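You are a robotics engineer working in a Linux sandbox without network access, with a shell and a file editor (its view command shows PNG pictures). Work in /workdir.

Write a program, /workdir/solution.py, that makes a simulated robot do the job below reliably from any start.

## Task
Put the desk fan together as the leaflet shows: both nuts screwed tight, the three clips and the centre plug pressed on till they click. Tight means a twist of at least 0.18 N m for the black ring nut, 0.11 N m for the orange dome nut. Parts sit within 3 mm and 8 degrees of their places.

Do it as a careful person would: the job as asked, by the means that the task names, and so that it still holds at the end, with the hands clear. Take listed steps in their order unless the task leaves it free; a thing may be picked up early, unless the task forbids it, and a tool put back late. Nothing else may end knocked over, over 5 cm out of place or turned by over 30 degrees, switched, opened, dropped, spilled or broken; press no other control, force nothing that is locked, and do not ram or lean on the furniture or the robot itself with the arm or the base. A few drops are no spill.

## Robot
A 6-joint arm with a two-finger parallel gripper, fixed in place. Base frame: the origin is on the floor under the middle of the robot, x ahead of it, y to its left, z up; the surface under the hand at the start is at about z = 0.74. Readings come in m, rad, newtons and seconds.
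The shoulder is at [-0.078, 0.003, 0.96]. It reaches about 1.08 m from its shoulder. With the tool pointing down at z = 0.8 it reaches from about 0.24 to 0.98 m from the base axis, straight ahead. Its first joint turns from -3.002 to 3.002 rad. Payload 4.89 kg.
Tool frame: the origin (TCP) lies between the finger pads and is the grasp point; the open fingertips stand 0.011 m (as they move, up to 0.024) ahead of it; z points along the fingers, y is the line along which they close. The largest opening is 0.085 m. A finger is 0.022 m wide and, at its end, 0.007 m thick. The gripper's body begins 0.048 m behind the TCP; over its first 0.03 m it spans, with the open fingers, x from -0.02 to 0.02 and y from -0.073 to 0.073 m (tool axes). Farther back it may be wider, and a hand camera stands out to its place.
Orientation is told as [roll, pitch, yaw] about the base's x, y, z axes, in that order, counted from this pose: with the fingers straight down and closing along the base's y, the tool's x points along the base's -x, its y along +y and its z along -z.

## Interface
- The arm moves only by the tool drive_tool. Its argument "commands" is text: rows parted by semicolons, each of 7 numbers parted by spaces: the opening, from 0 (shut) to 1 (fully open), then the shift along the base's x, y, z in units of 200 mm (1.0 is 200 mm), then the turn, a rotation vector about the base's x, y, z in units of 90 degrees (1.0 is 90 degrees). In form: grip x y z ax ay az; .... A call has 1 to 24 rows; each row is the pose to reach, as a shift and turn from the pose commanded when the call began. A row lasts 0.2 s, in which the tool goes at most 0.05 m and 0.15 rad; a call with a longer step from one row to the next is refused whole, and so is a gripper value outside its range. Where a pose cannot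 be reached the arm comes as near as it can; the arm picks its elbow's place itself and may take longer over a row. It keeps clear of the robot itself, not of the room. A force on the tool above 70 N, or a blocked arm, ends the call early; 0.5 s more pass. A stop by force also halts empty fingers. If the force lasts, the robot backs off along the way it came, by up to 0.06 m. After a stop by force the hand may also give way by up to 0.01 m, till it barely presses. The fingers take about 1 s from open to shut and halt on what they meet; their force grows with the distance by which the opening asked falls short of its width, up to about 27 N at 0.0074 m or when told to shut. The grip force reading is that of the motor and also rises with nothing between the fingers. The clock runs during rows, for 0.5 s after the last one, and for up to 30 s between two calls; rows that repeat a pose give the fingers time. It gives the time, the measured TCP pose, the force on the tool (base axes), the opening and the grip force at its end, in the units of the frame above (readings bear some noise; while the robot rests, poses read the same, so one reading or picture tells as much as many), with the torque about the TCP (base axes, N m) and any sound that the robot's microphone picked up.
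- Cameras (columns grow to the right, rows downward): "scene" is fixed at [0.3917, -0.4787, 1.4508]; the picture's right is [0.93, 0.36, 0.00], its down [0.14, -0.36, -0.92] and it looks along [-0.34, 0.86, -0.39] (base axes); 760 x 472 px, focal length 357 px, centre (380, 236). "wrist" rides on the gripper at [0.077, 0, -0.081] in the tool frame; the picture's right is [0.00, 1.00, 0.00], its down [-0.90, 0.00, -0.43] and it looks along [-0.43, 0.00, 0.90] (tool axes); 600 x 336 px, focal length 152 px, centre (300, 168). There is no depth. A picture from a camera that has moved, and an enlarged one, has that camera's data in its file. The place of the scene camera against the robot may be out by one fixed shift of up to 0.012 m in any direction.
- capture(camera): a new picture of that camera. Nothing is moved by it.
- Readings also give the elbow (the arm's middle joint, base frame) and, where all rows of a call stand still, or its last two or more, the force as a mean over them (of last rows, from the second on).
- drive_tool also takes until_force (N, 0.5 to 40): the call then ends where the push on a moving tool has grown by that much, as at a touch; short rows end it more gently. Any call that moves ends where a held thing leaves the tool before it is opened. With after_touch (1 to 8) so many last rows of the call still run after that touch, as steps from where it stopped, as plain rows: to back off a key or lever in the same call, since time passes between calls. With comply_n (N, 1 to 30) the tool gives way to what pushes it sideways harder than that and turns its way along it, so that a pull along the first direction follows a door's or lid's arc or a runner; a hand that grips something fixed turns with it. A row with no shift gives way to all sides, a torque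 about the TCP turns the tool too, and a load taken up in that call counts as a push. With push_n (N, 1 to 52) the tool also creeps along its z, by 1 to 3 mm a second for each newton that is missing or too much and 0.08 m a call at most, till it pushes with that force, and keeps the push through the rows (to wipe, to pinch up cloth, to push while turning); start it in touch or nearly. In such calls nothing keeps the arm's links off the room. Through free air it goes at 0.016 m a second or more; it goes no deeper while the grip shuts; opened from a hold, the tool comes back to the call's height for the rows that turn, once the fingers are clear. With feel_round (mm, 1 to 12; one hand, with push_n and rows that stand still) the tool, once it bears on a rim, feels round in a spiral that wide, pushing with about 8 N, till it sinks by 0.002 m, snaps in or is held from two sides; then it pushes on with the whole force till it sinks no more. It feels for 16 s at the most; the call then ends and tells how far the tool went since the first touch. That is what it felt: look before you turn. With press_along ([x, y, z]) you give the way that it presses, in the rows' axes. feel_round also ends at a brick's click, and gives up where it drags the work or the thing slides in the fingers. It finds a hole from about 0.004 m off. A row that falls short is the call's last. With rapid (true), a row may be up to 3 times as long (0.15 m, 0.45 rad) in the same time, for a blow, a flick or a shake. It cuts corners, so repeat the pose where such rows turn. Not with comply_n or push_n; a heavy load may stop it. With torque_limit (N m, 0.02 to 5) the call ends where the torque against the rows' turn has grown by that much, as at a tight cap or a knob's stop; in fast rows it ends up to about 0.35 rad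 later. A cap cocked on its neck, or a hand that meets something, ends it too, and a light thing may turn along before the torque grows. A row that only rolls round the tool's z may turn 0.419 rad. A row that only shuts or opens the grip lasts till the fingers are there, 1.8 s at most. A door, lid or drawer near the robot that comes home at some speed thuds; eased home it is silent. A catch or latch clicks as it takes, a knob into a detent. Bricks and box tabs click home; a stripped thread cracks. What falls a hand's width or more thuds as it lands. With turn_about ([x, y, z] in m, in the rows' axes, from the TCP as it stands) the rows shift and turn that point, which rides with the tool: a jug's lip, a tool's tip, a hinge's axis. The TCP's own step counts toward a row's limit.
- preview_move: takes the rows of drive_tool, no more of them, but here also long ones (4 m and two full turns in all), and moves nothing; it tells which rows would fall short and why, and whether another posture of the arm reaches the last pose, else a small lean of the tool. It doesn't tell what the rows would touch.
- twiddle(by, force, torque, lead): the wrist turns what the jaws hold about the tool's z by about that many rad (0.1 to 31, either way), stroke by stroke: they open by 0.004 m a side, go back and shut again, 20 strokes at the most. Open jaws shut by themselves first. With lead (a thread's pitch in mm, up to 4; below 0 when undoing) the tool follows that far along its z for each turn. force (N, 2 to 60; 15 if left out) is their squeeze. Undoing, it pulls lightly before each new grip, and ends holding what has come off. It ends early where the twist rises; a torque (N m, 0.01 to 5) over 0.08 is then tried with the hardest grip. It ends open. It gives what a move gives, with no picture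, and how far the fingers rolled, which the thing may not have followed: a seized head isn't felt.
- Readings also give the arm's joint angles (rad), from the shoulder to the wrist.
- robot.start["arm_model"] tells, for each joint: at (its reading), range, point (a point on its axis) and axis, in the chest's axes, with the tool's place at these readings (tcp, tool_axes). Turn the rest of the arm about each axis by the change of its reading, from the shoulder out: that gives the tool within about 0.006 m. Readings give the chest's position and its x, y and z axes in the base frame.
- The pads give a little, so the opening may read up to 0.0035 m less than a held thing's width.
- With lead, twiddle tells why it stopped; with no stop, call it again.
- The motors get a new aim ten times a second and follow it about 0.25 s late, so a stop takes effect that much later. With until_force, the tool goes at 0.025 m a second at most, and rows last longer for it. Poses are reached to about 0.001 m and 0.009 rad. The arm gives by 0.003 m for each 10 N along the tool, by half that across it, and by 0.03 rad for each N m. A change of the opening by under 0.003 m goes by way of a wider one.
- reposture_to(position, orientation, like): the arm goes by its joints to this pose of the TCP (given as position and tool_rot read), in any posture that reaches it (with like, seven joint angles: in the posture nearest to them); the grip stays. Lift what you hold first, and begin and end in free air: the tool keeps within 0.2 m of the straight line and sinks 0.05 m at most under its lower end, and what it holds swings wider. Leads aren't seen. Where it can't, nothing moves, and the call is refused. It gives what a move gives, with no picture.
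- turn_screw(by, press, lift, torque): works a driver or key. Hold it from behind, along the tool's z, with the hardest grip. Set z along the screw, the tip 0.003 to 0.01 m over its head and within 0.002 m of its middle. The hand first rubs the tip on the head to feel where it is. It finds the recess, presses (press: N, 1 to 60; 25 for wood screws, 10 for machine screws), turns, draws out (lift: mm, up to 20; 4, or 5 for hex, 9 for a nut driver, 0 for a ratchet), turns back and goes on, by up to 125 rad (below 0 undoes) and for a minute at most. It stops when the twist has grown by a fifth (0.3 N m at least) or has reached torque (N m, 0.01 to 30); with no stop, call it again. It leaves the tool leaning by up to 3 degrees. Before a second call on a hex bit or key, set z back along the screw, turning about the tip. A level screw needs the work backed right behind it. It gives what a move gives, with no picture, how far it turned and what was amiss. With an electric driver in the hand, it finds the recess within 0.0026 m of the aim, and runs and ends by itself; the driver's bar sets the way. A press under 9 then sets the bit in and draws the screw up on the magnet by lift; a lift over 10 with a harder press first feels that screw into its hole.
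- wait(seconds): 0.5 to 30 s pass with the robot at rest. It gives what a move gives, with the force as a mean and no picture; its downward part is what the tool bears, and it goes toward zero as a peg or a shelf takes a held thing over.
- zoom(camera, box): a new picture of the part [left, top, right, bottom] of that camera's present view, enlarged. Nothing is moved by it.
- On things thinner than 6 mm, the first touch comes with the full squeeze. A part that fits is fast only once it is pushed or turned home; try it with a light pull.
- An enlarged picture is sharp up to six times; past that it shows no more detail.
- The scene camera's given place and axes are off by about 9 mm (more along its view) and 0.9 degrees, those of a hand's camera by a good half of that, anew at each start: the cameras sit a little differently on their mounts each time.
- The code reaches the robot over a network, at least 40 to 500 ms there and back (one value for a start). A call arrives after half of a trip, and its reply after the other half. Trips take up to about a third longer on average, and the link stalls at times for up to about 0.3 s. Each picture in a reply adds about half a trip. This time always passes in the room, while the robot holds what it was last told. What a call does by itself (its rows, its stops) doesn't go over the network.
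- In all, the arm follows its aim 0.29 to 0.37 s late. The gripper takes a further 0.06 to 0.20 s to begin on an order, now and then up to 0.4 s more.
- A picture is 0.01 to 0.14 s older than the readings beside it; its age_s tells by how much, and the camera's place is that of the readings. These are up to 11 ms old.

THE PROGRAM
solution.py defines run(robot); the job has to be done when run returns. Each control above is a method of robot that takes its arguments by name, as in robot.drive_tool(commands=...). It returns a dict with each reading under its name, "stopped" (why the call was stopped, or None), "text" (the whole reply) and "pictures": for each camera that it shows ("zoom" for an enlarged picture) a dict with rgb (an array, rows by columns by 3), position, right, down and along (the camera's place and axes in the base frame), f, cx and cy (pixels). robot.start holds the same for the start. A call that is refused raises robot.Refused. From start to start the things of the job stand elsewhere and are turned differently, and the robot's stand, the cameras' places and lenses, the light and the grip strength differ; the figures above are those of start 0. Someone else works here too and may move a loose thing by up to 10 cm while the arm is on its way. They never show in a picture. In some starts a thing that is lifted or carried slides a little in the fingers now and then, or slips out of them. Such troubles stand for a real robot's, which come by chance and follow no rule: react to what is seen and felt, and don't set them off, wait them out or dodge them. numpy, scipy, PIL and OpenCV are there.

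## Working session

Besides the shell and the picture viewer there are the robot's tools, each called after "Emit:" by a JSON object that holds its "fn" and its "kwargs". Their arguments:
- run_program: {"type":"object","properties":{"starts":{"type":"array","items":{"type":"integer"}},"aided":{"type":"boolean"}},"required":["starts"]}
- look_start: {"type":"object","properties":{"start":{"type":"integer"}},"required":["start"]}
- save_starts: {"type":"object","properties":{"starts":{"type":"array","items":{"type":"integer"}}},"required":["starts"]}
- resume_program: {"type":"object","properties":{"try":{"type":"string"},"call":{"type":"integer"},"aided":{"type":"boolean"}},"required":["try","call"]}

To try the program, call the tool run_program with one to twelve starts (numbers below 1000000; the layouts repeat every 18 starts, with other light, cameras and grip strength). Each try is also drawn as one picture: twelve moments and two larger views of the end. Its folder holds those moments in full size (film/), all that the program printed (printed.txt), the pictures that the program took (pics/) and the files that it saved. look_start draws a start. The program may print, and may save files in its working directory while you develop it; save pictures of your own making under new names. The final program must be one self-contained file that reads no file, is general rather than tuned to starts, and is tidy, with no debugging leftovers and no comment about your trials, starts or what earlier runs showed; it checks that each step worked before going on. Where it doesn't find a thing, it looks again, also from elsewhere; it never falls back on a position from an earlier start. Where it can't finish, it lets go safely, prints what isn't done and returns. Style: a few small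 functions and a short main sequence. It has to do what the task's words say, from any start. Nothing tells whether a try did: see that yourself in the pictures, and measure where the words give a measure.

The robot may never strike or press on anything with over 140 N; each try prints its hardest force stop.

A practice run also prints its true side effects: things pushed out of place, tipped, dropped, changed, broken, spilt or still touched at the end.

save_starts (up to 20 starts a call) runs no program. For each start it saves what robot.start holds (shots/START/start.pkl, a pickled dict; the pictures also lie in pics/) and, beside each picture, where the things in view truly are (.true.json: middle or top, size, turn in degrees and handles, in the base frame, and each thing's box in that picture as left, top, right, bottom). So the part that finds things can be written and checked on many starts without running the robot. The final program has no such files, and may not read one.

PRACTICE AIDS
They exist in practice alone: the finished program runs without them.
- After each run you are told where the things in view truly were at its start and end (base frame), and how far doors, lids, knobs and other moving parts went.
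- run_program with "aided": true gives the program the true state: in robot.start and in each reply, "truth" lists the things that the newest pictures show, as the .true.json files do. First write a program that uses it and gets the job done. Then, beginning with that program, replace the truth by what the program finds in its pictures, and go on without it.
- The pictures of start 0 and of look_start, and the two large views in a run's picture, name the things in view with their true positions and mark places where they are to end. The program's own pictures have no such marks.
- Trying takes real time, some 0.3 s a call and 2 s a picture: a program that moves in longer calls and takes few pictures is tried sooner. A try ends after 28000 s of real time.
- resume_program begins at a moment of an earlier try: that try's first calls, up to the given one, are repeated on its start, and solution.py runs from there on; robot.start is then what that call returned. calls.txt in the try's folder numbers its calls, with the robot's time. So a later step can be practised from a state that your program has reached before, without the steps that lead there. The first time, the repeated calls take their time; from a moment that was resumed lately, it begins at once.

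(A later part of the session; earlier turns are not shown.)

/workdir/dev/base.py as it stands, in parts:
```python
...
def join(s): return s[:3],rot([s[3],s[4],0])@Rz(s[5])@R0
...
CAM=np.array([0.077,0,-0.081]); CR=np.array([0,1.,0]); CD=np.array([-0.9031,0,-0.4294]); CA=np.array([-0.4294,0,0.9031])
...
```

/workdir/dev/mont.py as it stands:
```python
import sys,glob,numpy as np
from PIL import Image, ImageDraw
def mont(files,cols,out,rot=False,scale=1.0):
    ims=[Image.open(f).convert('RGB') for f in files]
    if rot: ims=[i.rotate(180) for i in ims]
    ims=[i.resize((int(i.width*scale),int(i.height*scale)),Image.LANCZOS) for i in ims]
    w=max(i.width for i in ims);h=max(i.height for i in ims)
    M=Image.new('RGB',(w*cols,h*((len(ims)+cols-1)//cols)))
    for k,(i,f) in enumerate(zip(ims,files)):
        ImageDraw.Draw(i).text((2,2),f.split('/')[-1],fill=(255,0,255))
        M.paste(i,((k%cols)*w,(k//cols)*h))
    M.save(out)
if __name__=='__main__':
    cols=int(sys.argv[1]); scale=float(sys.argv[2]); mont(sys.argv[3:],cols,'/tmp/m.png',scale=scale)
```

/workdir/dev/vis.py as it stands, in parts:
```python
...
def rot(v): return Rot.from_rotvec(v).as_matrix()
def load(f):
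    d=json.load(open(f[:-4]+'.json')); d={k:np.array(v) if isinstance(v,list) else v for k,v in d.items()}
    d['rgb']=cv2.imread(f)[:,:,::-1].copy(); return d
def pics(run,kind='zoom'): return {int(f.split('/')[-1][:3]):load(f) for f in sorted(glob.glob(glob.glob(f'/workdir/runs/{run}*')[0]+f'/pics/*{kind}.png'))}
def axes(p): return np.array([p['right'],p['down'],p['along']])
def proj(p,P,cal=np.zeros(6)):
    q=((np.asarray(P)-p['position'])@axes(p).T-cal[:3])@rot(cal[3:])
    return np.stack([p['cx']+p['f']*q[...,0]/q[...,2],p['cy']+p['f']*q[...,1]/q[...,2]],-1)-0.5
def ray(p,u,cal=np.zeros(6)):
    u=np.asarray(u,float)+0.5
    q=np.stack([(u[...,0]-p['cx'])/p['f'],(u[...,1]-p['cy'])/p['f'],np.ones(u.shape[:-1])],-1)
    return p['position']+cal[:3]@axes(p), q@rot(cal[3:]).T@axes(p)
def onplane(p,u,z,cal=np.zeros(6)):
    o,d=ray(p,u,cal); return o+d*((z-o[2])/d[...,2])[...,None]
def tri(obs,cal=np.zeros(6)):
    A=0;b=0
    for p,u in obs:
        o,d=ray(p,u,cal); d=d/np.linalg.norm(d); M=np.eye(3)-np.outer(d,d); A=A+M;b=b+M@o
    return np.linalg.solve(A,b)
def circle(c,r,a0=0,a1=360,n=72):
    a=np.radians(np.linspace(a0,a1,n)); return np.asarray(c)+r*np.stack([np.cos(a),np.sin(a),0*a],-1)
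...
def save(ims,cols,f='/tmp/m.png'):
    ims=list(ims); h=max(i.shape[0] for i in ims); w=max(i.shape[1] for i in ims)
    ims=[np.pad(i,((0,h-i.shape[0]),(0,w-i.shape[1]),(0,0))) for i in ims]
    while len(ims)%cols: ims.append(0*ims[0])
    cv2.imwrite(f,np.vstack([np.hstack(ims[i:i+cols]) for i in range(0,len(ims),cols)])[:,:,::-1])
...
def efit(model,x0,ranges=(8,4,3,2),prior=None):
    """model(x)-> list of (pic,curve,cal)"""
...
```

View /tmp/m.png

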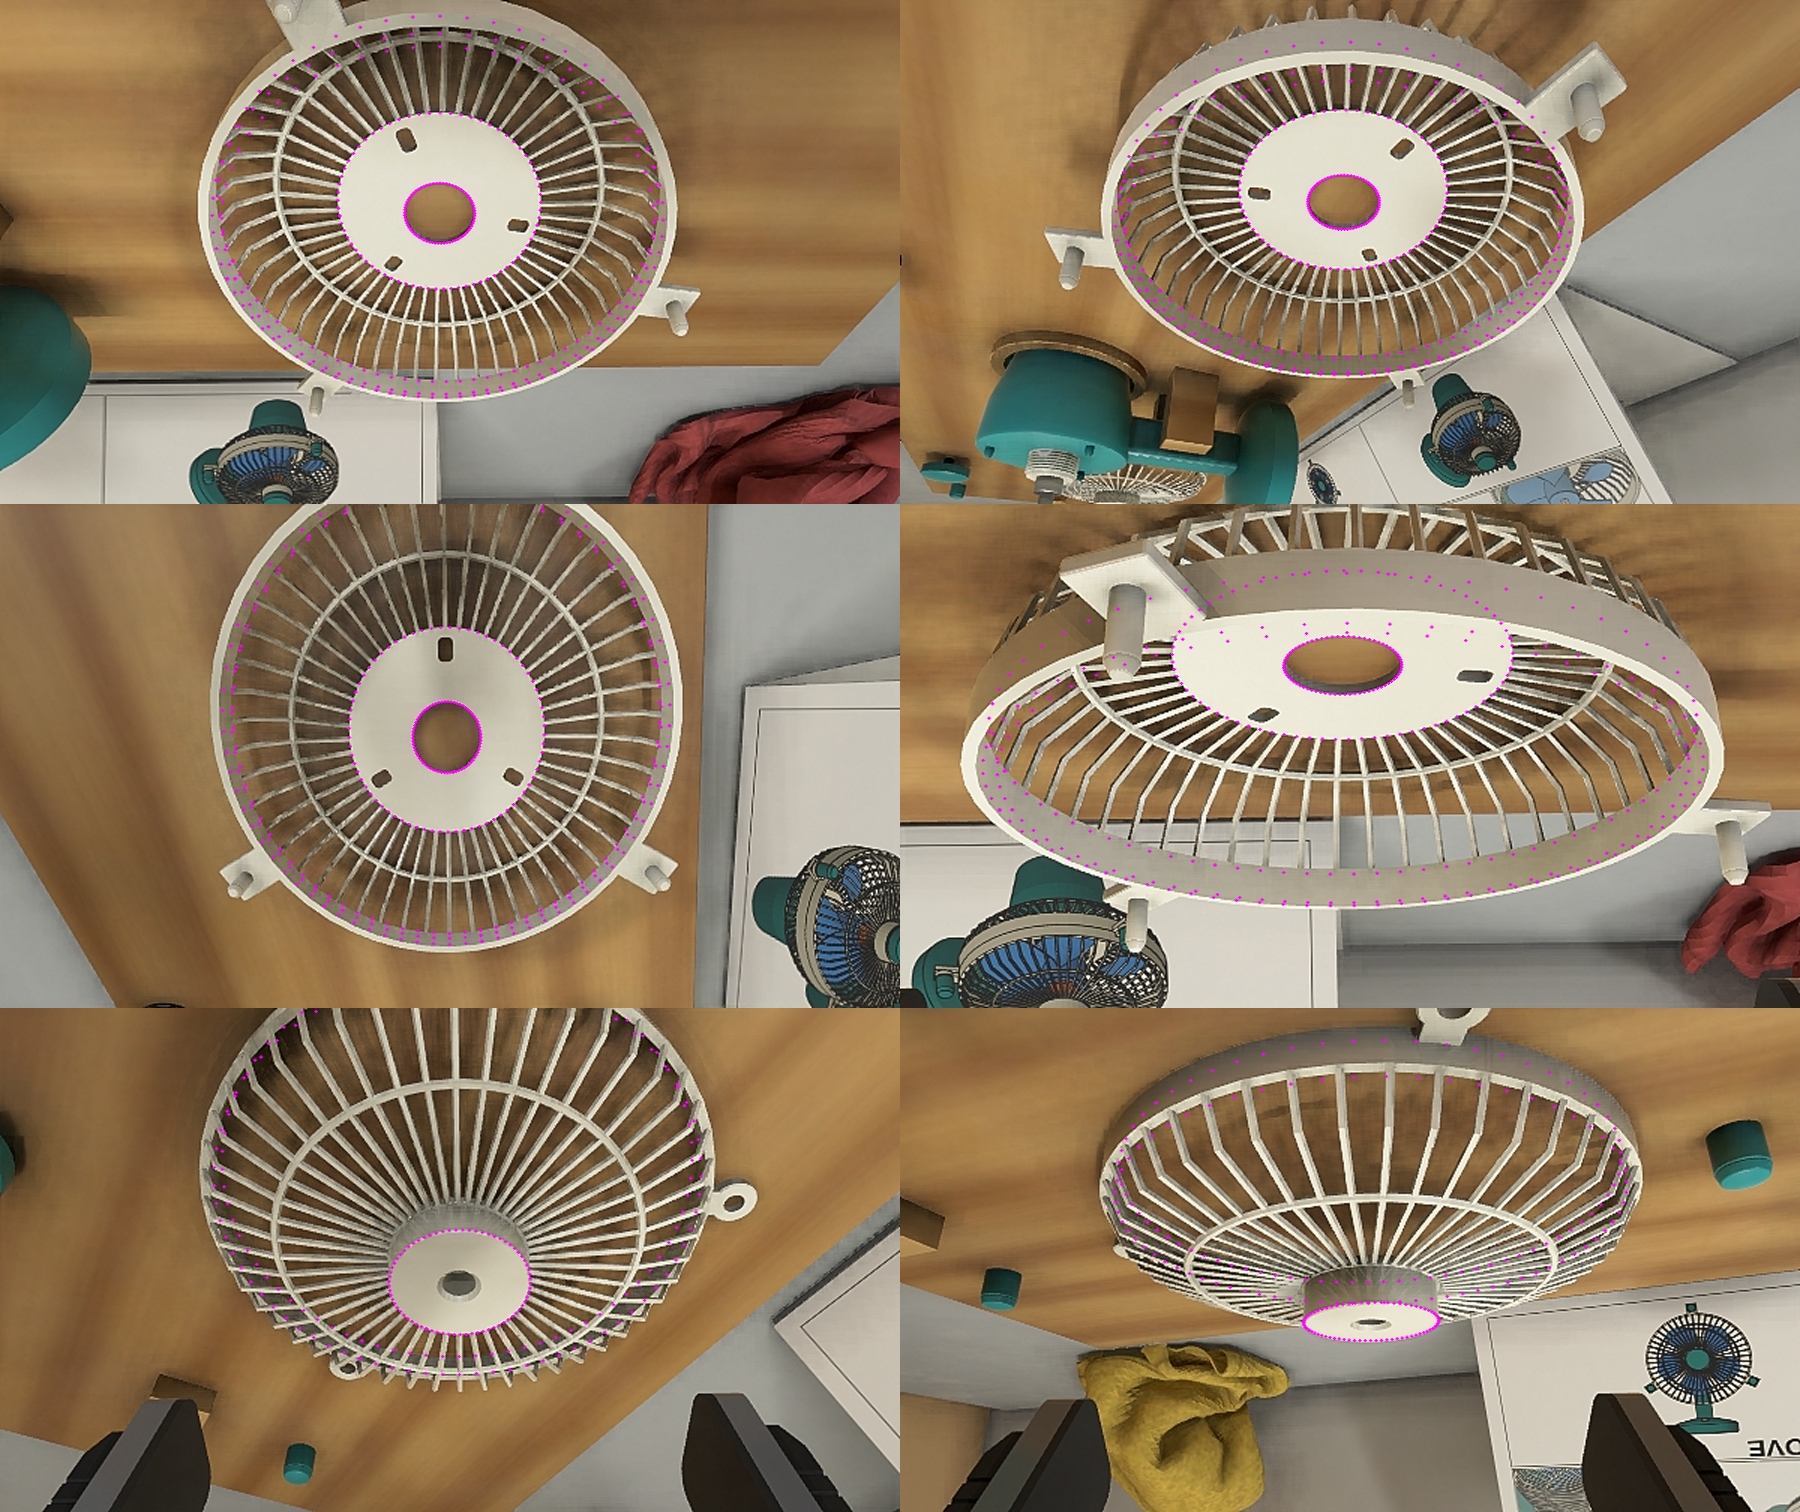

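```bash
cd /workdir; cat >> dev/vis.py <<'EOF'
def rzmap(views,c,rs,zs,cal,n=48):
    a=np.linspace(0,2*np.pi,n,endpoint=False); e=np.stack([np.cos(a),np.sin(a),0*a],-1); t=np.stack([-np.sin(a),np.cos(a),0*a],-1)
    X=np.array([c[0],c[1],0])+rs[None,:,None,None]*e+zs[:,None,None,None]*np.array([0,0,1.]); E=0
    for p in views:
        im=cv2.GaussianBlur(np.sqrt(p['rgb'].astype(np.float32))*16,(0,0),0.8)
        U=proj(p,X,cal); T=proj(p,X+1e-4*t,cal)-U; N=np.stack([T[...,1],-T[...,0]],-1); N/=np.linalg.norm(N,axis=-1,keepdims=True)
        def S(V):
            V=V.reshape(len(zs),-1,2).astype(np.float32); return cv2.remap(im,V[...,0],V[...,1],cv2.INTER_LINEAR,borderMode=cv2.BORDER_REPLICATE)
        g=np.linalg.norm(S(U+.7*N)-S(U-.7*N),axis=-1).reshape(len(zs),len(rs),n)
        E=E+np.minimum(g,12).mean(-1)
    return E/len(views)
def peaks(E,rs,zs,k=8,w=7):
    from scipy.ndimage import maximum_filter
    i,j=np.nonzero(E==maximum_filter(E,w)); o=np.argsort(-E[i,j])[:k]
    return ' '.join(f'(r{rs[j[q]]*1e3:.1f} z{zs[i[q]]*1e3:.1f} {E[i[q],j[q]]:.1f})' for q in o)
EOF
cat > dev/geo5.py <<'EOF'
import sys; sys.path.insert(0,'/workdir/dev')
from vis import *
import pickle
np.set_printoptions(precision=5,suppress=True,linewidth=150)
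L=pickle.load(open('runs/007_start0/log.pkl','rb')); cal=np.load('dev/cal7.npy')
P=pics('004'); A=np.arange
def centre(views,c,r,z):
    x=efit(lambda x:[(p,circle([c[0]+x[0],c[1]+x[1],x[2]],x[3]),cal) for p in views],[0,0,z,r],(10,6,4,3,2)); print(x+[*c,0,0]); return x[:2]+c
def scan(name,views,c,rs,zs,k=8): print(name,peaks(rzmap(views,c,rs,zs,cal),rs,zs,k))
scan('back',L['back']+[P[19]],(0.03516,0.66978),A(0.075,0.092,1e-4),A(0.775,0.80,1e-4))
scan('backmid',L['back']+[P[19]],(0.03516,0.66978),A(0.05,0.07,2e-4),A(0.752,0.775,2e-4),4)
F=L['front']+[P[43],P[44],P[46]]
scan('front',F,(0.46626,0.64581),A(0.075,0.092,1e-4),A(0.75,0.77,1e-4))
scan('frontmid',F,(0.46626,0.64581),A(0.05,0.07,2e-4),A(0.77,0.79,2e-4),4)
scan('fronthub',F,(0.46626,0.64581),A(0.003,0.025,1e-4),A(0.78,0.798,1e-4))
scan('motor',L['motor']+[P[9],P[14]],(0.2502,0.5848),A(0.002,0.016,1e-4),A(0.812,0.875,2e-4),12)
V=L['rotor']+[P[27],P[28],P[31]]; c=centre(V,(-0.1761,0.5458),0.0044,0.778)
scan('rotor',V,c,A(0.003,0.025,1e-4),A(0.76,0.78,1e-4))
V=L['ring']+[P[36],P[38]]; c=centre(V,(0.1668,0.4823),0.0145,0.766)
scan('ring',V,c,A(0.012,0.023,1e-4),A(0.75,0.768,1e-4))
V=L['plug']+[P[59],P[62]]; c=centre(V,(0.5201,0.4926),0.0195,0.771)
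scan('plug',V,c,A(0.002,0.021,1e-4),A(0.75,0.776,1e-4))
V=L['clip']+[P[67],P[69]]; c=centre(V,(0.632,0.4917),0.007,0.764)
scan('clip',V,c,A(0.004,0.009,1e-4),A(0.75,0.77,1e-4))
V=L['dome']+[P[52],P[54]]; c=centre(V,(0.4972,0.4168),0.0125,0.753)
scan('dome',V,c,A(0.008,0.014,1e-4),A(0.738,0.758,1e-4))
save([p['rgb'] for p in L['rotor']+L['ring']+L['plug']+L['dome'][1:]+L['clip'][1:]+L['fingers'][:1]],3)
EOF
python3 dev/geo5.py | grep -v '^n '
```

```text
back (r82.3 z791.9 11.3) (r85.4 z791.7 10.5) (r82.1 z780.1 9.0) (r83.6 z794.3 8.1) (r83.8 z776.5 7.7) (r84.2 z775.1 7.4) (r75.0 z797.0 7.3) (r83.8 z795.5 7.3)
backmid (r64.4 z756.2 11.4) (r66.4 z756.8 11.0) (r67.8 z752.8 10.1) (r63.4 z761.0 9.6)
front (r85.5 z761.5 9.5) (r85.8 z761.9 9.5) (r85.3 z762.1 9.5) (r82.6 z761.8 9.1) (r82.4 z762.4 9.1) (r83.1 z760.1 9.0) (r82.7 z760.7 9.0) (r81.8 z763.7 8.8)
frontmid (r58.6 z781.0 10.0) (r59.4 z780.0 9.6) (r58.2 z777.6 9.5) (r57.2 z782.0 9.5)
fronthub (r5.2 z794.5 11.9) (r21.4 z795.1 11.5) (r6.7 z795.7 11.3) (r20.9 z795.5 11.3) (r5.1 z796.8 9.2) (r22.6 z784.9 8.6) (r6.7 z793.2 8.0) (r6.8 z792.5 7.9)
motor (r2.7 z872.8 10.9) (r14.1 z826.2 10.0) (r12.8 z828.4 9.8) (r4.2 z864.0 9.8) (r4.0 z871.4 9.8) (r7.3 z838.4 9.6) (r7.6 z828.6 9.5) (r14.2 z824.4 8.7) (r4.2 z867.8 8.7) (r4.1 z869.0 8.6) (r4.2 z866.6 8.4) (r14.3 z822.6 8.2)
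[-0.17581  0.54612  0.77803  0.00423]
rotor (r4.3 z778.1 12.0) (r18.9 z777.5 10.6) (r3.9 z774.4 7.6) (r19.4 z772.6 6.7) (r19.8 z768.9 6.7) (r19.6 z771.4 6.7) (r19.9 z768.2 6.6) (r3.9 z762.2 6.4)
[0.16728 0.48293 0.76569 0.01439]
ring (r14.3 z765.7 11.8) (r21.5 z765.8 7.9) (r22.8 z764.7 7.6) (r22.2 z765.2 7.1) (r14.4 z752.6 6.3) (r14.8 z752.4 6.1) (r13.2 z766.9 6.0) (r15.9 z751.2 6.0)
[0.52026 0.49259 0.76986 0.01943]
plug (r19.5 z770.0 10.7) (r20.4 z762.7 6.0) (r19.4 z761.9 5.3) (r20.8 z759.9 4.7) (r20.2 z765.1 4.5) (r16.1 z772.6 4.4) (r21.0 z758.8 4.4) (r18.5 z776.0 4.2)
[0.63228 0.49169 0.76376 0.00711]
clip (r6.3 z766.4 11.4) (r7.2 z763.2 9.7) (r7.0 z763.7 9.6) (r6.9 z751.5 8.7) (r6.5 z763.3 8.6) (r6.5 z762.7 8.4) (r7.7 z752.5 8.2) (r7.3 z760.2 7.2)
[0.49706 0.41694 0.75242 0.01317]
dome (r13.9 z750.8 7.0) (r13.3 z752.2 6.4) (r13.9 z739.8 6.1) (r13.9 z741.8 5.8) (r11.5 z753.6 5.0) (r13.8 z743.3 4.9) (r13.8 z746.3 4.1) (r12.7 z740.0 3.9)
```

View /tmp/m.png

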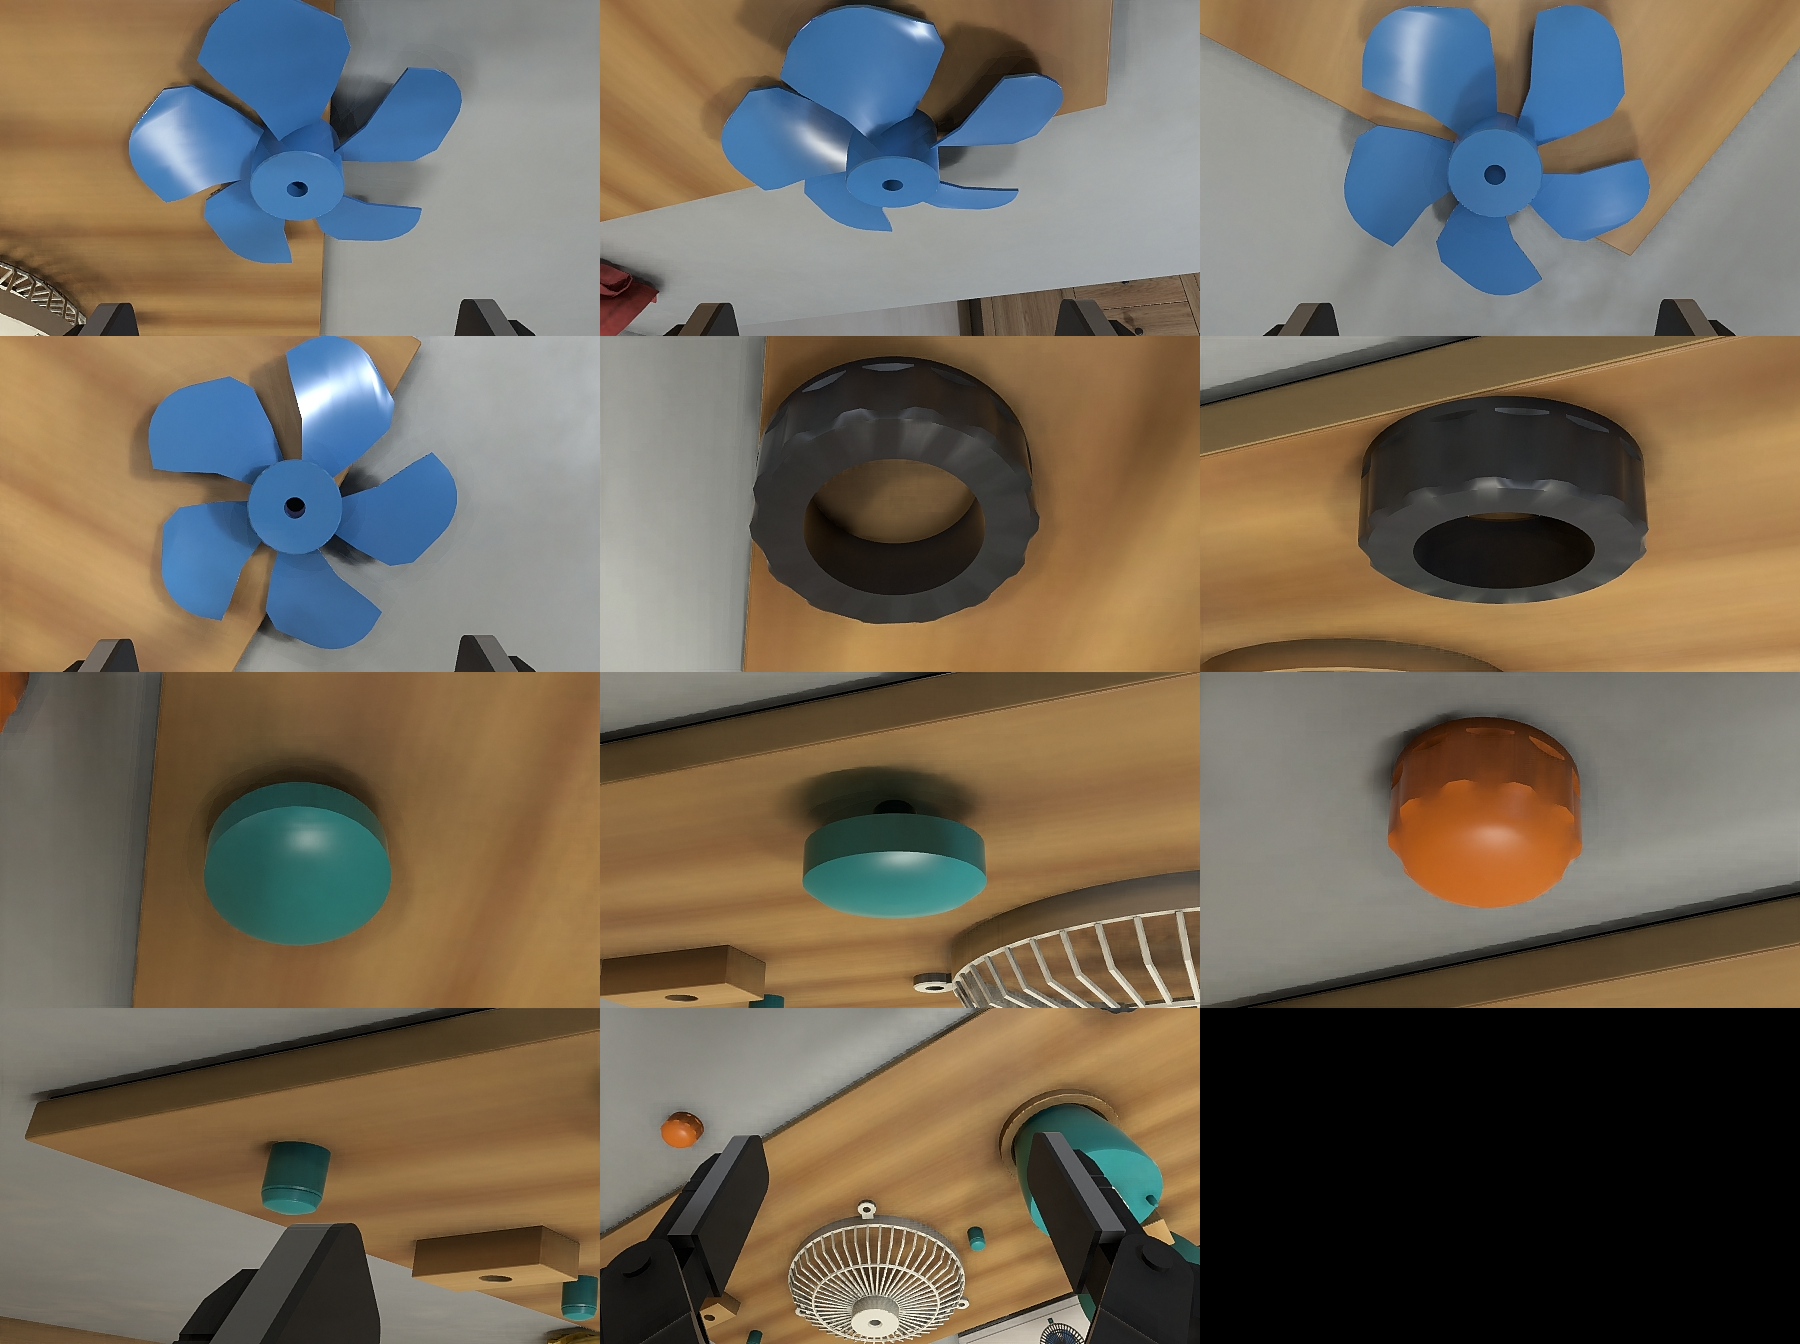

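```bash
cd /workdir
cat > dev/geo6.py <<'EOF'
import sys; sys.path.insert(0,'/workdir/dev')
from vis import *
import pickle
np.set_printoptions(precision=1,suppress=True,linewidth=200)
L=pickle.load(open('runs/007_start0/log.pkl','rb')); cal=np.load('dev/cal7.npy')
P=pics('004'); A=np.arange
V=L['rotor']+[P[27],P[31]]; c=np.array([-0.17581,0.54612,0.752])
rs=A(20,68.1,0.5);th=A(0,72,1.0);zs=A(0,26,0.5)
R,T,Z=np.meshgrid(rs*1e-3,np.radians(th),zs*1e-3,indexing='ij'); miss=0
for p in V:
    f=p['rgb'].astype(float); m=((f[...,2]>f[...,0]*1.25+3)|(f.min(2)>170)&(f[...,2]>f[...,0]+3)).astype(np.uint8)
    m=cv2.morphologyEx(m,cv2.MORPH_CLOSE,np.ones((3,3)))
    for k in range(5):
        t=T+k*2*np.pi/5; U=np.round(proj(p,c+np.stack([R*np.cos(t),R*np.sin(t),Z],-1),cal)).astype(int)
        ok=(U[...,0]>=0)&(U[...,0]<600)&(U[...,1]>=0)&(U[...,1]<336)
        miss=miss+(ok&(m[U[...,1].clip(0,335),U[...,0].clip(0,599)]==0))
occ=miss<=1
im=[np.kron(np.tile(occ[i].T[::-1],(1,2)),np.ones((4,3)))[...,None].repeat(3,2)*200+30 for i in (2,8,16,24,36,48,60,72,80,86,90,92)]
save([np.pad(i,((2,2),(2,2),(0,0))).astype(np.uint8) for i in im],3); print([rs[i] for i in (2,8,16,24,36,48,60,72,80,86,90,92)])
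np.set_printoptions(precision=4)
def T_(*o): return tri(o,cal)
B=np.array([0.03516,0.66978,0.752]);F=np.array([0.46626,0.64581,0.752])
def pol(x): return np.round([np.hypot(*x[:2])*1e3,np.degrees(np.arctan2(x[1],x[0])),x[2]*1e3],1)
k=1.5
for o in [((L['back'][0],(681/k,333/k)),(L['back'][4],(838/k,377/k))),((L['back'][0],(316/k,413/k)),(L['back'][4],(236/k,444/k)))]: print('stud',pol(T_(*o)-B))
for u in ((246,55),(424,220),(218,304)): print('slot',pol(onplane(P[20],u,0.755,cal)-B))
print('eye',pol(T_((P[43],(163,171)),(P[46],(140,176)))-F),pol(T_((P[43],(163,171)),(L['front'][2],(734/k,194/k)))-F),pol(onplane(P[43],(369,282),0.756,cal)-F))
# fingers
R0=np.diag([-1.0,1,-1]); CAM=np.array([0.077,0,-0.081]); CA=np.array([[0,1,0],[-0.9031,0,-0.4294],[-0.4294,0,0.9031]])
for p,us in zip(L['fingers'],([(161,128),(136,128),(169,160),(443,125),(430,160)],[(234,105),(214,106),(238,150),(361,104),(383,104),(219,188),(379,186),(213,246)],[(273,102),(253,102),(322,101),(342,102),(267,182)],[(297,102),(280,102),(314,102),(297,182)])):
    q={**p,'position':CAM,'right':CA[0],'down':CA[1],'along':CA[2]}
    o,d=ray(q,np.array(us),cal); print((o+d*((0.011-o[0])/d[:,0])[:,None]).round(4)[:,1:].tolist())
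print(axes(L['fingers'][0])@ (rot([0,0,1.0])@R0), (L['fingers'][0]['position']-[0.3,0.43,0.9])@(rot([0,0,1.0])@R0))
EOF
python3 dev/geo6.py
```

```text
[np.float64(21.0), np.float64(24.0), np.float64(28.0), np.float64(32.0), np.float64(38.0), np.float64(44.0), np.float64(50.0), np.float64(56.0), np.float64(60.0), np.float64(63.0), np.float64(65.0), np.float64(66.0)]
stud [ 97.  169.6  54.4]
stud [95.2 50.  54.4]
slot [ 33.9 -69.9   3. ]
slot [ 33.8 170.5   3. ]
slot [34.1 50.2  3. ]
eye [96.9  0.4  4.3] [  35.9 -167.3  147.7] [ 96.8 120.6   4. ]
[[-0.0405, 0.008], [-0.0481, 0.0082], [-0.0336, -0.0056], [0.044, 0.0081], [0.0352, -0.0065]]
[[-0.0205, 0.0198], [-0.027, 0.0193], [-0.0159, -0.002], [0.0212, 0.0196], [0.0284, 0.0195], [-0.0184, -0.0153], [0.0201, -0.0152], [-0.0166, -0.0304]]
[[-0.0078, 0.0213], [-0.0145, 0.0215], [0.0085, 0.0216], [0.0151, 0.0209], [-0.007, -0.0136]]
[[0.0002, 0.0212], [-0.0055, 0.0213], [0.0058, 0.0211], [0.0003, -0.0137]]
[[-0.0003  1.     -0.0043]
 [-0.9026 -0.0022 -0.4306]
 [-0.4306  0.0038  0.9026]] [ 0.0771 -0.0003 -0.0818]
```

View /tmp/m.png

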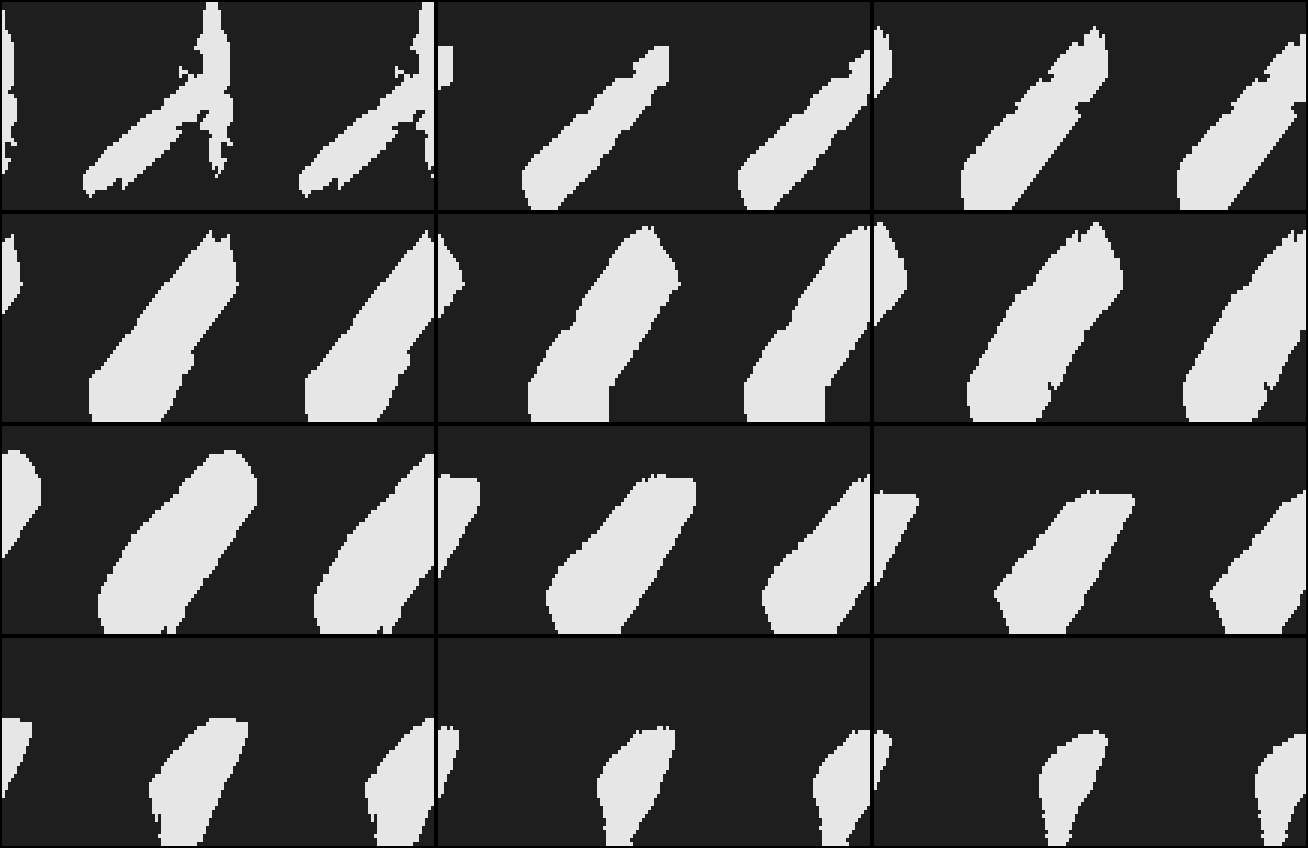

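```bash
cd /workdir
cat > dev/base2.py <<'EOF'
import numpy as np, cv2, pickle
from scipy.spatial.transform import Rotation as Rot
np.set_printoptions(precision=4,suppress=True,linewidth=200)
R0 = np.diag([-1.0, 1.0, -1.0])
D=np.radians
def rot(v): return Rot.from_rotvec(v).as_matrix()
def Rz(a): return rot([0,0,a])
def wrap(a,p=2*np.pi): return (a+p/2)%p-p/2
def azim(p): 
    d=np.array(p[:2])-[0.06,0]; return np.arctan2(d[1],d[0])-np.arcsin(0.127/max(0.2,np.linalg.norm(d)))
def split(p,R):
    z=-R[:,2]; ax=np.cross([0,0,1],z); n=np.linalg.norm(ax)
    lean=ax/n*np.arctan2(n,z[2]) if n>1e-9 else np.zeros(3)
    Y=rot(-lean)@R@R0
    yaw=np.arctan2(Y[1,0],Y[0,0]); a=azim(p)
    return np.r_[p,lean[:2],a+wrap(yaw-a)]
def join(s): return s[:3],rot([s[3],s[4],0])@Rz(s[5])@R0
def G(w): return float(np.interp(w,[0,0.0165,0.0431,0.0852],[0,0.2,0.5,1]))
class Arm:
    def __init__(s, robot,g=1.0):
        s.robot=robot; s.g=g
        s.take(robot.start if 'position' in robot.start else robot.wait(seconds=0.5))
    def take(s,r):
        s.last=r; s.p=np.array(r['position']); s.R=Rot.from_euler('xyz', r['tool_rot']).as_matrix() @ R0; return r
    def say(s,tag=''):
        r=s.last; known=('t:','position','tool_rot','wrist_force','torque:','gripper_width','grasp_force','joint','elbow','chest')
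        print(tag,'t',r['t'],'p',r['position'],'rot',r['tool_rot'],'F',r['wrist_force'],'T',r['torque'],'w',r['gripper_width'],r['grasp_force'],'|',r['stopped'],'|',' / '.join(l for l in r['text'].split('\n') if not l.startswith(known)))
    def rows(s,P,g,**kw):
        for k in range(0,len(P),24):
            if k: p0,Q0=P[k-1]
            else: p0,Q0=s.p,s.R
            rows=['%.4f '%g+' '.join('%.6f'%x for x in np.r_[(q-p0)/0.2,Rot.from_matrix(Q@Q0.T).as_rotvec()/(np.pi/2)]) for q,Q in P[k:k+24]]
            s.take(s.robot.drive_tool(commands='; '.join(rows),**kw)); s.g=g
            if s.last['stopped']: break
        return s.last
    def path(s,W,g=None,v=0.047,w=0.14,hold=1,**kw):
        g=s.g if g is None else g; A=split(s.p,s.R); P=[]
        for p,R in W:
            B=split(np.array(p,float),R); d=B-A
            n=max(1,int(np.ceil(max(np.linalg.norm(d[:3])/v,np.linalg.norm(d[3:])*1.05/w))))
            P+=[join(A+d*(i+1)/n) for i in range(n)]; A=B
        return s.rows(P+P[-1:]*hold,g,**kw)
    def go(s,p,R=None,**kw): return s.path([(p,s.R if R is None else R)],**kw)
    def hop(s,p,R,h=0.95,**kw):
        return s.path([([s.p[0],s.p[1],max(h,s.p[2])],s.R),([p[0],p[1],max(h,p[2])],R),(p,R)],**kw)
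    def grip(s,g,n=1): return s.rows([(s.p,s.R)]*n,g)
def proj(pic,P):
    d=np.asarray(P,float)-pic['position']; z=d@pic['along']
    return np.stack([pic['cx']+pic['f']*(d@pic['right'])/z, pic['cy']+pic['f']*(d@pic['down'])/z],-1)
CAM=np.array([0.077,0,-0.081]); CR=np.array([0,1.,0]); CD=np.array([-0.9031,0,-0.4294]); CA=np.array([-0.4294,0,0.9031])
def wristcam(p,R): return dict(position=p+R@CAM,right=R@CR,down=R@CD,along=R@CA,f=151.6,cx=300.,cy=168.)
def zoomat(a,P,size):
    c=wristcam(a.p,a.R); u=proj(c,P); z=(np.array(P)-c['position'])@c['along']
    h=min(167,max(28,c['f']*size/2/z)); w=h*600/336
    x=np.clip(u[0],w,600-w); y=np.clip(u[1],h,336-h)
    a.z=a.robot.zoom(camera='wrist',box=[float(x-w),float(y-h),float(x+w),float(y+h)])
    return a.z['pictures']['zoom']
def E(a): return np.array([np.cos(a),np.sin(a),0])
Z=np.array([0,0,1.]); M=np.array([0.25,0.585,0])
EOF
cat dev/base2.py > solution.py; cat >> solution.py <<'EOF'
def run(robot):
    a=Arm(robot)
    R=Rz(D(90))@R0
    for w in (0.0,0.043,0.085):
        a.hop([0.05,0.52,0.782-0.01*(w>0.05)],R,h=0.79,g=G(w),hold=2); a.say('above')
        a.go([0.05,0.52,0.76],v=0.001,until_force=2,hold=0); a.say('touch')
        a.take(robot.wait(seconds=0.5)); a.say('wait')
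    B=np.array([0.03516,0.66978,0]); ga=D(50.2-120-40)
    R=Rz(ga-np.pi/2+2*np.pi-np.pi*0)@R0
    p=B+0.0839*E(ga)+Z*(0.792-0.009+0.023)
    a.hop(p+Z*0.02,R,h=0.87,g=G(0.02)); a.say()
    a.go(p,R); a.say(); a.go(p,R); a.say()
    a.grip(0); a.say('closed'); zoomat(a,B+Z*0.77,0.16)
    a.go(p+Z*0.03,R,v=0.01,hold=3); a.say('lifted'); zoomat(a,B+Z*0.80,0.16)
    pins=D(-90); turn=pins-D(50.2-120)
    R2=Rz(turn)@R; p2=M+0.0839*E(ga+turn)+Z*(p[2]+0.814-0.752)
    a.hop(p2+Z*0.075,R2,h=p2[2]+0.075); a.say('over')
    a.go(p2+Z*0.022,R2,v=0.02,hold=2); a.say('near'); zoomat(a,M+Z*0.84,0.1)
EOF
```

```text
(no output)
```

Emit:
{"fn": "run_program", "kwargs": {"starts": [0]}}

```text
start 0: the program ran to its end; ended at 35 s after 19 calls; force stops 0; side effects: none; picture: runs/008_start0/film.png
truly, at the start (base frame, m): back guard middle [0.038, 0.662, 0.779], turned 20.0 degrees; blue rotor middle [-0.176, 0.542, 0.765], turned -165.0 degrees; front guard middle [0.475, 0.646, 0.774], turned 91.0 degrees; black ring nut middle [0.167, 0.483, 0.759], turned -120.0 degrees; orange dome nut middle [0.497, 0.417, 0.748], turned 96.0 degrees; teal stud clip middle [0.632, 0.492, 0.76], turned -63.0 degrees; teal centre plug middle [0.52, 0.493, 0.763], turned -108.0 degrees
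truly, at the end (base frame, m): back guard middle [0.25, 0.576, 0.841], turned -1.0 degrees; blue rotor middle [-0.176, 0.542, 0.765], turned -165.0 degrees; front guard middle [0.475, 0.646, 0.774], turned 91.0 degrees; black ring nut middle [0.167, 0.483, 0.759], turned -120.0 degrees; orange dome nut middle [0.497, 0.417, 0.748], turned 96.0 degrees; teal stud clip middle [0.355, 0.644, 0.76], turned 105.0 degrees; teal stud clip middle [0.632, 0.492, 0.76], turned -63.0 degrees; teal centre plug middle [0.52, 0.493, 0.763], turned -108.0 degrees; fan body middle [0.25, 0.635, 0.812], turned 0.0 degrees; fan kit board middle [0.25, 0.62, 0.772], turned 0.0 degrees; fan leaflet middle [0.25, 0.897, 0.873], turned 0.0 degrees
.002, 0.005, 1.573] F [-0.1, 0.2, 0.0] T [-0.01, 0.02, 0.01] w 0.0427 0.1 | stopped in row 11: the force on the tool changed by as much as was asked; the commanded pose now lies on the row's line, as far along as the tool got | stopped in row 11: the force on the tool changed by as much as was asked; the commanded pose now lies on the row's line, as far along as the tool got
wait t 14.2 p [0.0501, 0.5197, 0.7741] rot [-0.002, 0.005, 1.573] F [-0.8, 0.6, -0.4] T [-0.01, -0.03, 0.02] w 0.0427 0.1 | None | mean force: [-0.15, -0.13, 0.24]
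above t 15.9 p [0.0498, 0.5191, 0.7718] rot [0.002, -0.004, 1.564] F [0.2, -0.2, 0.0] T [-0.02, 0.04, 0.02] w 0.0853 0.2 | None | mean force: [0.16, 0.14, 0.02]
touch t 18.9 p [0.0497, 0.5202, 0.763] rot [0.002, -0.004, 1.564] F [-1.1, 0.1, 0.8] T [-0.01, -0.03, 0.03] w 0.0853 0.1 | stopped in row 12: the force on the tool changed by as much as was asked; the commanded pose now lies on the row's line, as far along as the tool got | stopped in row 12: the force on the tool changed by as much as was asked; the commanded pose now lies on the row's line, as far along as the tool got
wait t 20.1 p [0.0498, 0.5202, 0.7631] rot [0.002, -0.004, 1.564] F [-0.7, -0.8, 1.0] T [0.01, 0.03, -0.04] w 0.0853 0.1 | None | mean force: [0.02, -0.22, 0.14]
 t 23.8 p [0.0069, 0.5889, 0.8251] rot [-0.002, 0.003, 2.799] F [-0.5, -0.3, 0.1] T [-0.01, 0.03, 0.01] w 0.0203 0.0 | None | 
 t 25.0 p [0.0062, 0.5912, 0.8063] rot [-0.002, 0.003, 2.799] F [-0.3, 1.0, -0.4] T [0.02, -0.01, -0.01] w 0.0203 0.1 | None | 
 t 26.1 p [0.0074, 0.5914, 0.8062] rot [0.005, -0.003, 2.791] F [0.3, 0.4, -0.5] T [-0.01, 0.0, 0.02] w 0.0203 0.2 | None | 
closed t 27.7 p [0.0072, 0.5915, 0.8053] rot [0.003, -0.003, 2.791] F [-0.5, 0.3, -0.5] T [0.02, 0.01, 0.03] w 0.0027 21.9 | None | mean force: [-0.2, -0.14, -0.22]
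lifted t 30.1 p [0.007, 0.5918, 0.8369] rot [0.005, -0.003, 2.799] F [-0.8, -0.7, -0.9] T [-0.04, 0.01, -0.02] w 0.0027 22.6 | None | mean force: [0.11, -0.46, -0.78]
over t 33.3 p [0.1957, 0.5202, 0.9416] rot [-0.003, 0.0, 2.44] F [-0.7, -0.1, -0.3] T [0.03, -0.01, -0.04] w 0.0 19.9 | stopped in row 10: the held thing left the tool; the commanded pose is now the measured one | mean force: [1.57, -0.81, -0.59] / stopped in row 10: the held thing left the tool; the commanded pose is now the measured one
near t 35.0 p [0.1958, 0.5207, 0.8907] rot [-0.003, 0.0, 2.44] F [0.0, -0.1, 0.7] T [0.02, 0.0, -0.02] w 0.0 19.2 | None | mean force: [-0.06, -0.02, -0.15]
```

```bash
cd /workdir; d=$(ls -d runs/* | tail -1); python3 dev/mont.py 3 1.0 $d/pics/*zoom.png; tail -3 $d/calls.txt
```

```text
17 33.3 s drive_tool
18 35.0 s drive_tool
19 35.2 s zoom
```

View /tmp/m.png

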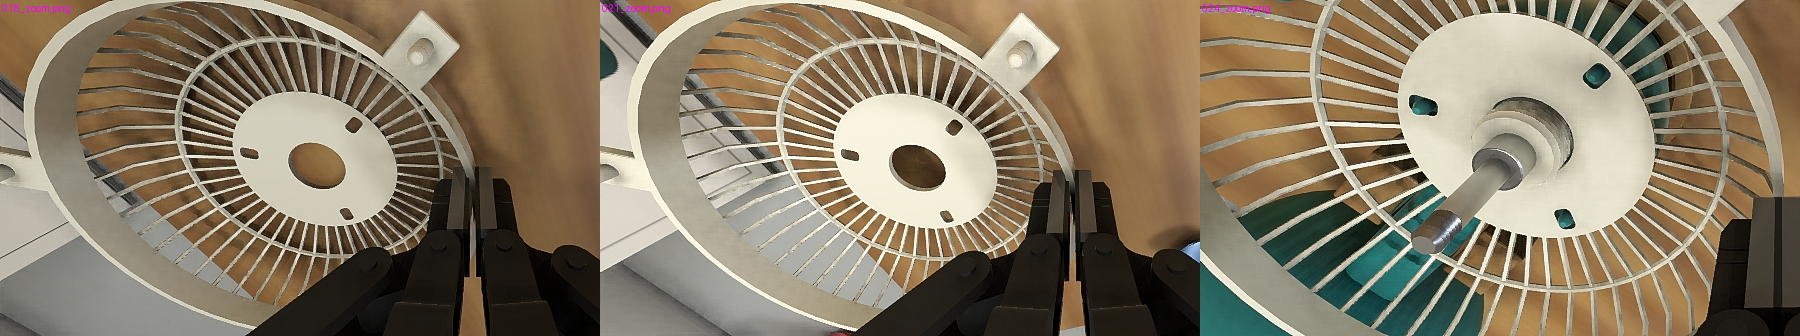

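```bash
cd /workdir; cut -c1-150 runs/008_start0/printed.txt | head -6; cat dev/base2.py > solution.py; cat >> solution.py <<'EOF'
def run(robot):
    a=Arm(robot)
    R=Rz(D(90))@R0; p0=np.array([0.25,0.5,0.95])
    cmd=a.p.copy()
    a.go(p0,R,hold=2)
    log=[]
    def step(d,n=1,hold=0):
        d=np.array(d,float)
        rows=['1 '+' '.join('%.6f'%x for x in d*min(1,(i+1)/n)/200)+' 0 0 0' for i in range(n+hold)]
        r=robot.drive_tool(commands='; '.join(rows)); log.append((d,r)); 
        print(d,n,((np.array(r['position'])-p0)*1e3).round(1),(np.array(r['tool_rot'])-[0,0,np.pi/2]).round(3)*1e3)
    for d in [(0,0,0),(0,0,0),(0.3,0,0),(0.3,0,0),(0.3,0,0),(1,0,0),(1,0,0),(-0.3,0,0),(-0.3,0,0),(-0.3,0,0),(-1,0,0),(-1,0,0),(0,0.5,0),(0,0.5,0),(0,0.5,0),(0,-0.5,0),(0,-0.5,0),(0,-0.5,0),(0,0,-2),(0,0,-2),(0,0,-2),(0,0,-2),(0,0,2),(0,0,2)]: step(d)
    step((0,0,-20),5); step((0,0,0)); step((0,0,20),5); step((0,0,-20),5,3); step((0,0,-10),10)
EOF
```

```text
above t 4.9 p [0.0482, 0.5197, 0.7813] rot [0.002, -0.002, 1.572] F [-0.7, 0.8, 0.0] T [-0.02, -0.04, 0.0] w 0.0 21.4 | None | mean force: [0.0, 0.2, 
touch t 7.3 p [0.05, 0.5207, 0.7758] rot [0.002, -0.002, 1.572] F [-0.1, 1.0, 0.0] T [-0.03, 0.0, -0.02] w 0.0 21.2 | stopped in row 8: the force on t
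wait t 8.4 p [0.05, 0.5207, 0.7758] rot [0.002, -0.002, 1.572] F [-0.3, 1.1, 0.0] T [-0.02, -0.01, 0.0] w 0.0 21.2 | None | mean force: [0.05, 0.25, -
above t 10.2 p [0.0504, 0.5196, 0.7823] rot [-0.002, 0.005, 1.573] F [0.2, 0.0, -0.1] T [-0.01, -0.02, 0.03] w 0.0427 0.0 | None | mean force: [0.21, 
touch t 13.0 p [0.0501, 0.5196, 0.7741] rot [-0.002, 0.005, 1.573] F [-0.1, 0.2, 0.0] T [-0.01, 0.02, 0.01] w 0.0427 0.1 | stopped in row 11: the forc
wait t 14.2 p [0.0501, 0.5197, 0.7741] rot [-0.002, 0.005, 1.573] F [-0.8, 0.6, -0.4] T [-0.01, -0.03, 0.02] w 0.0427 0.1 | None | mean force: [-0.15,
```

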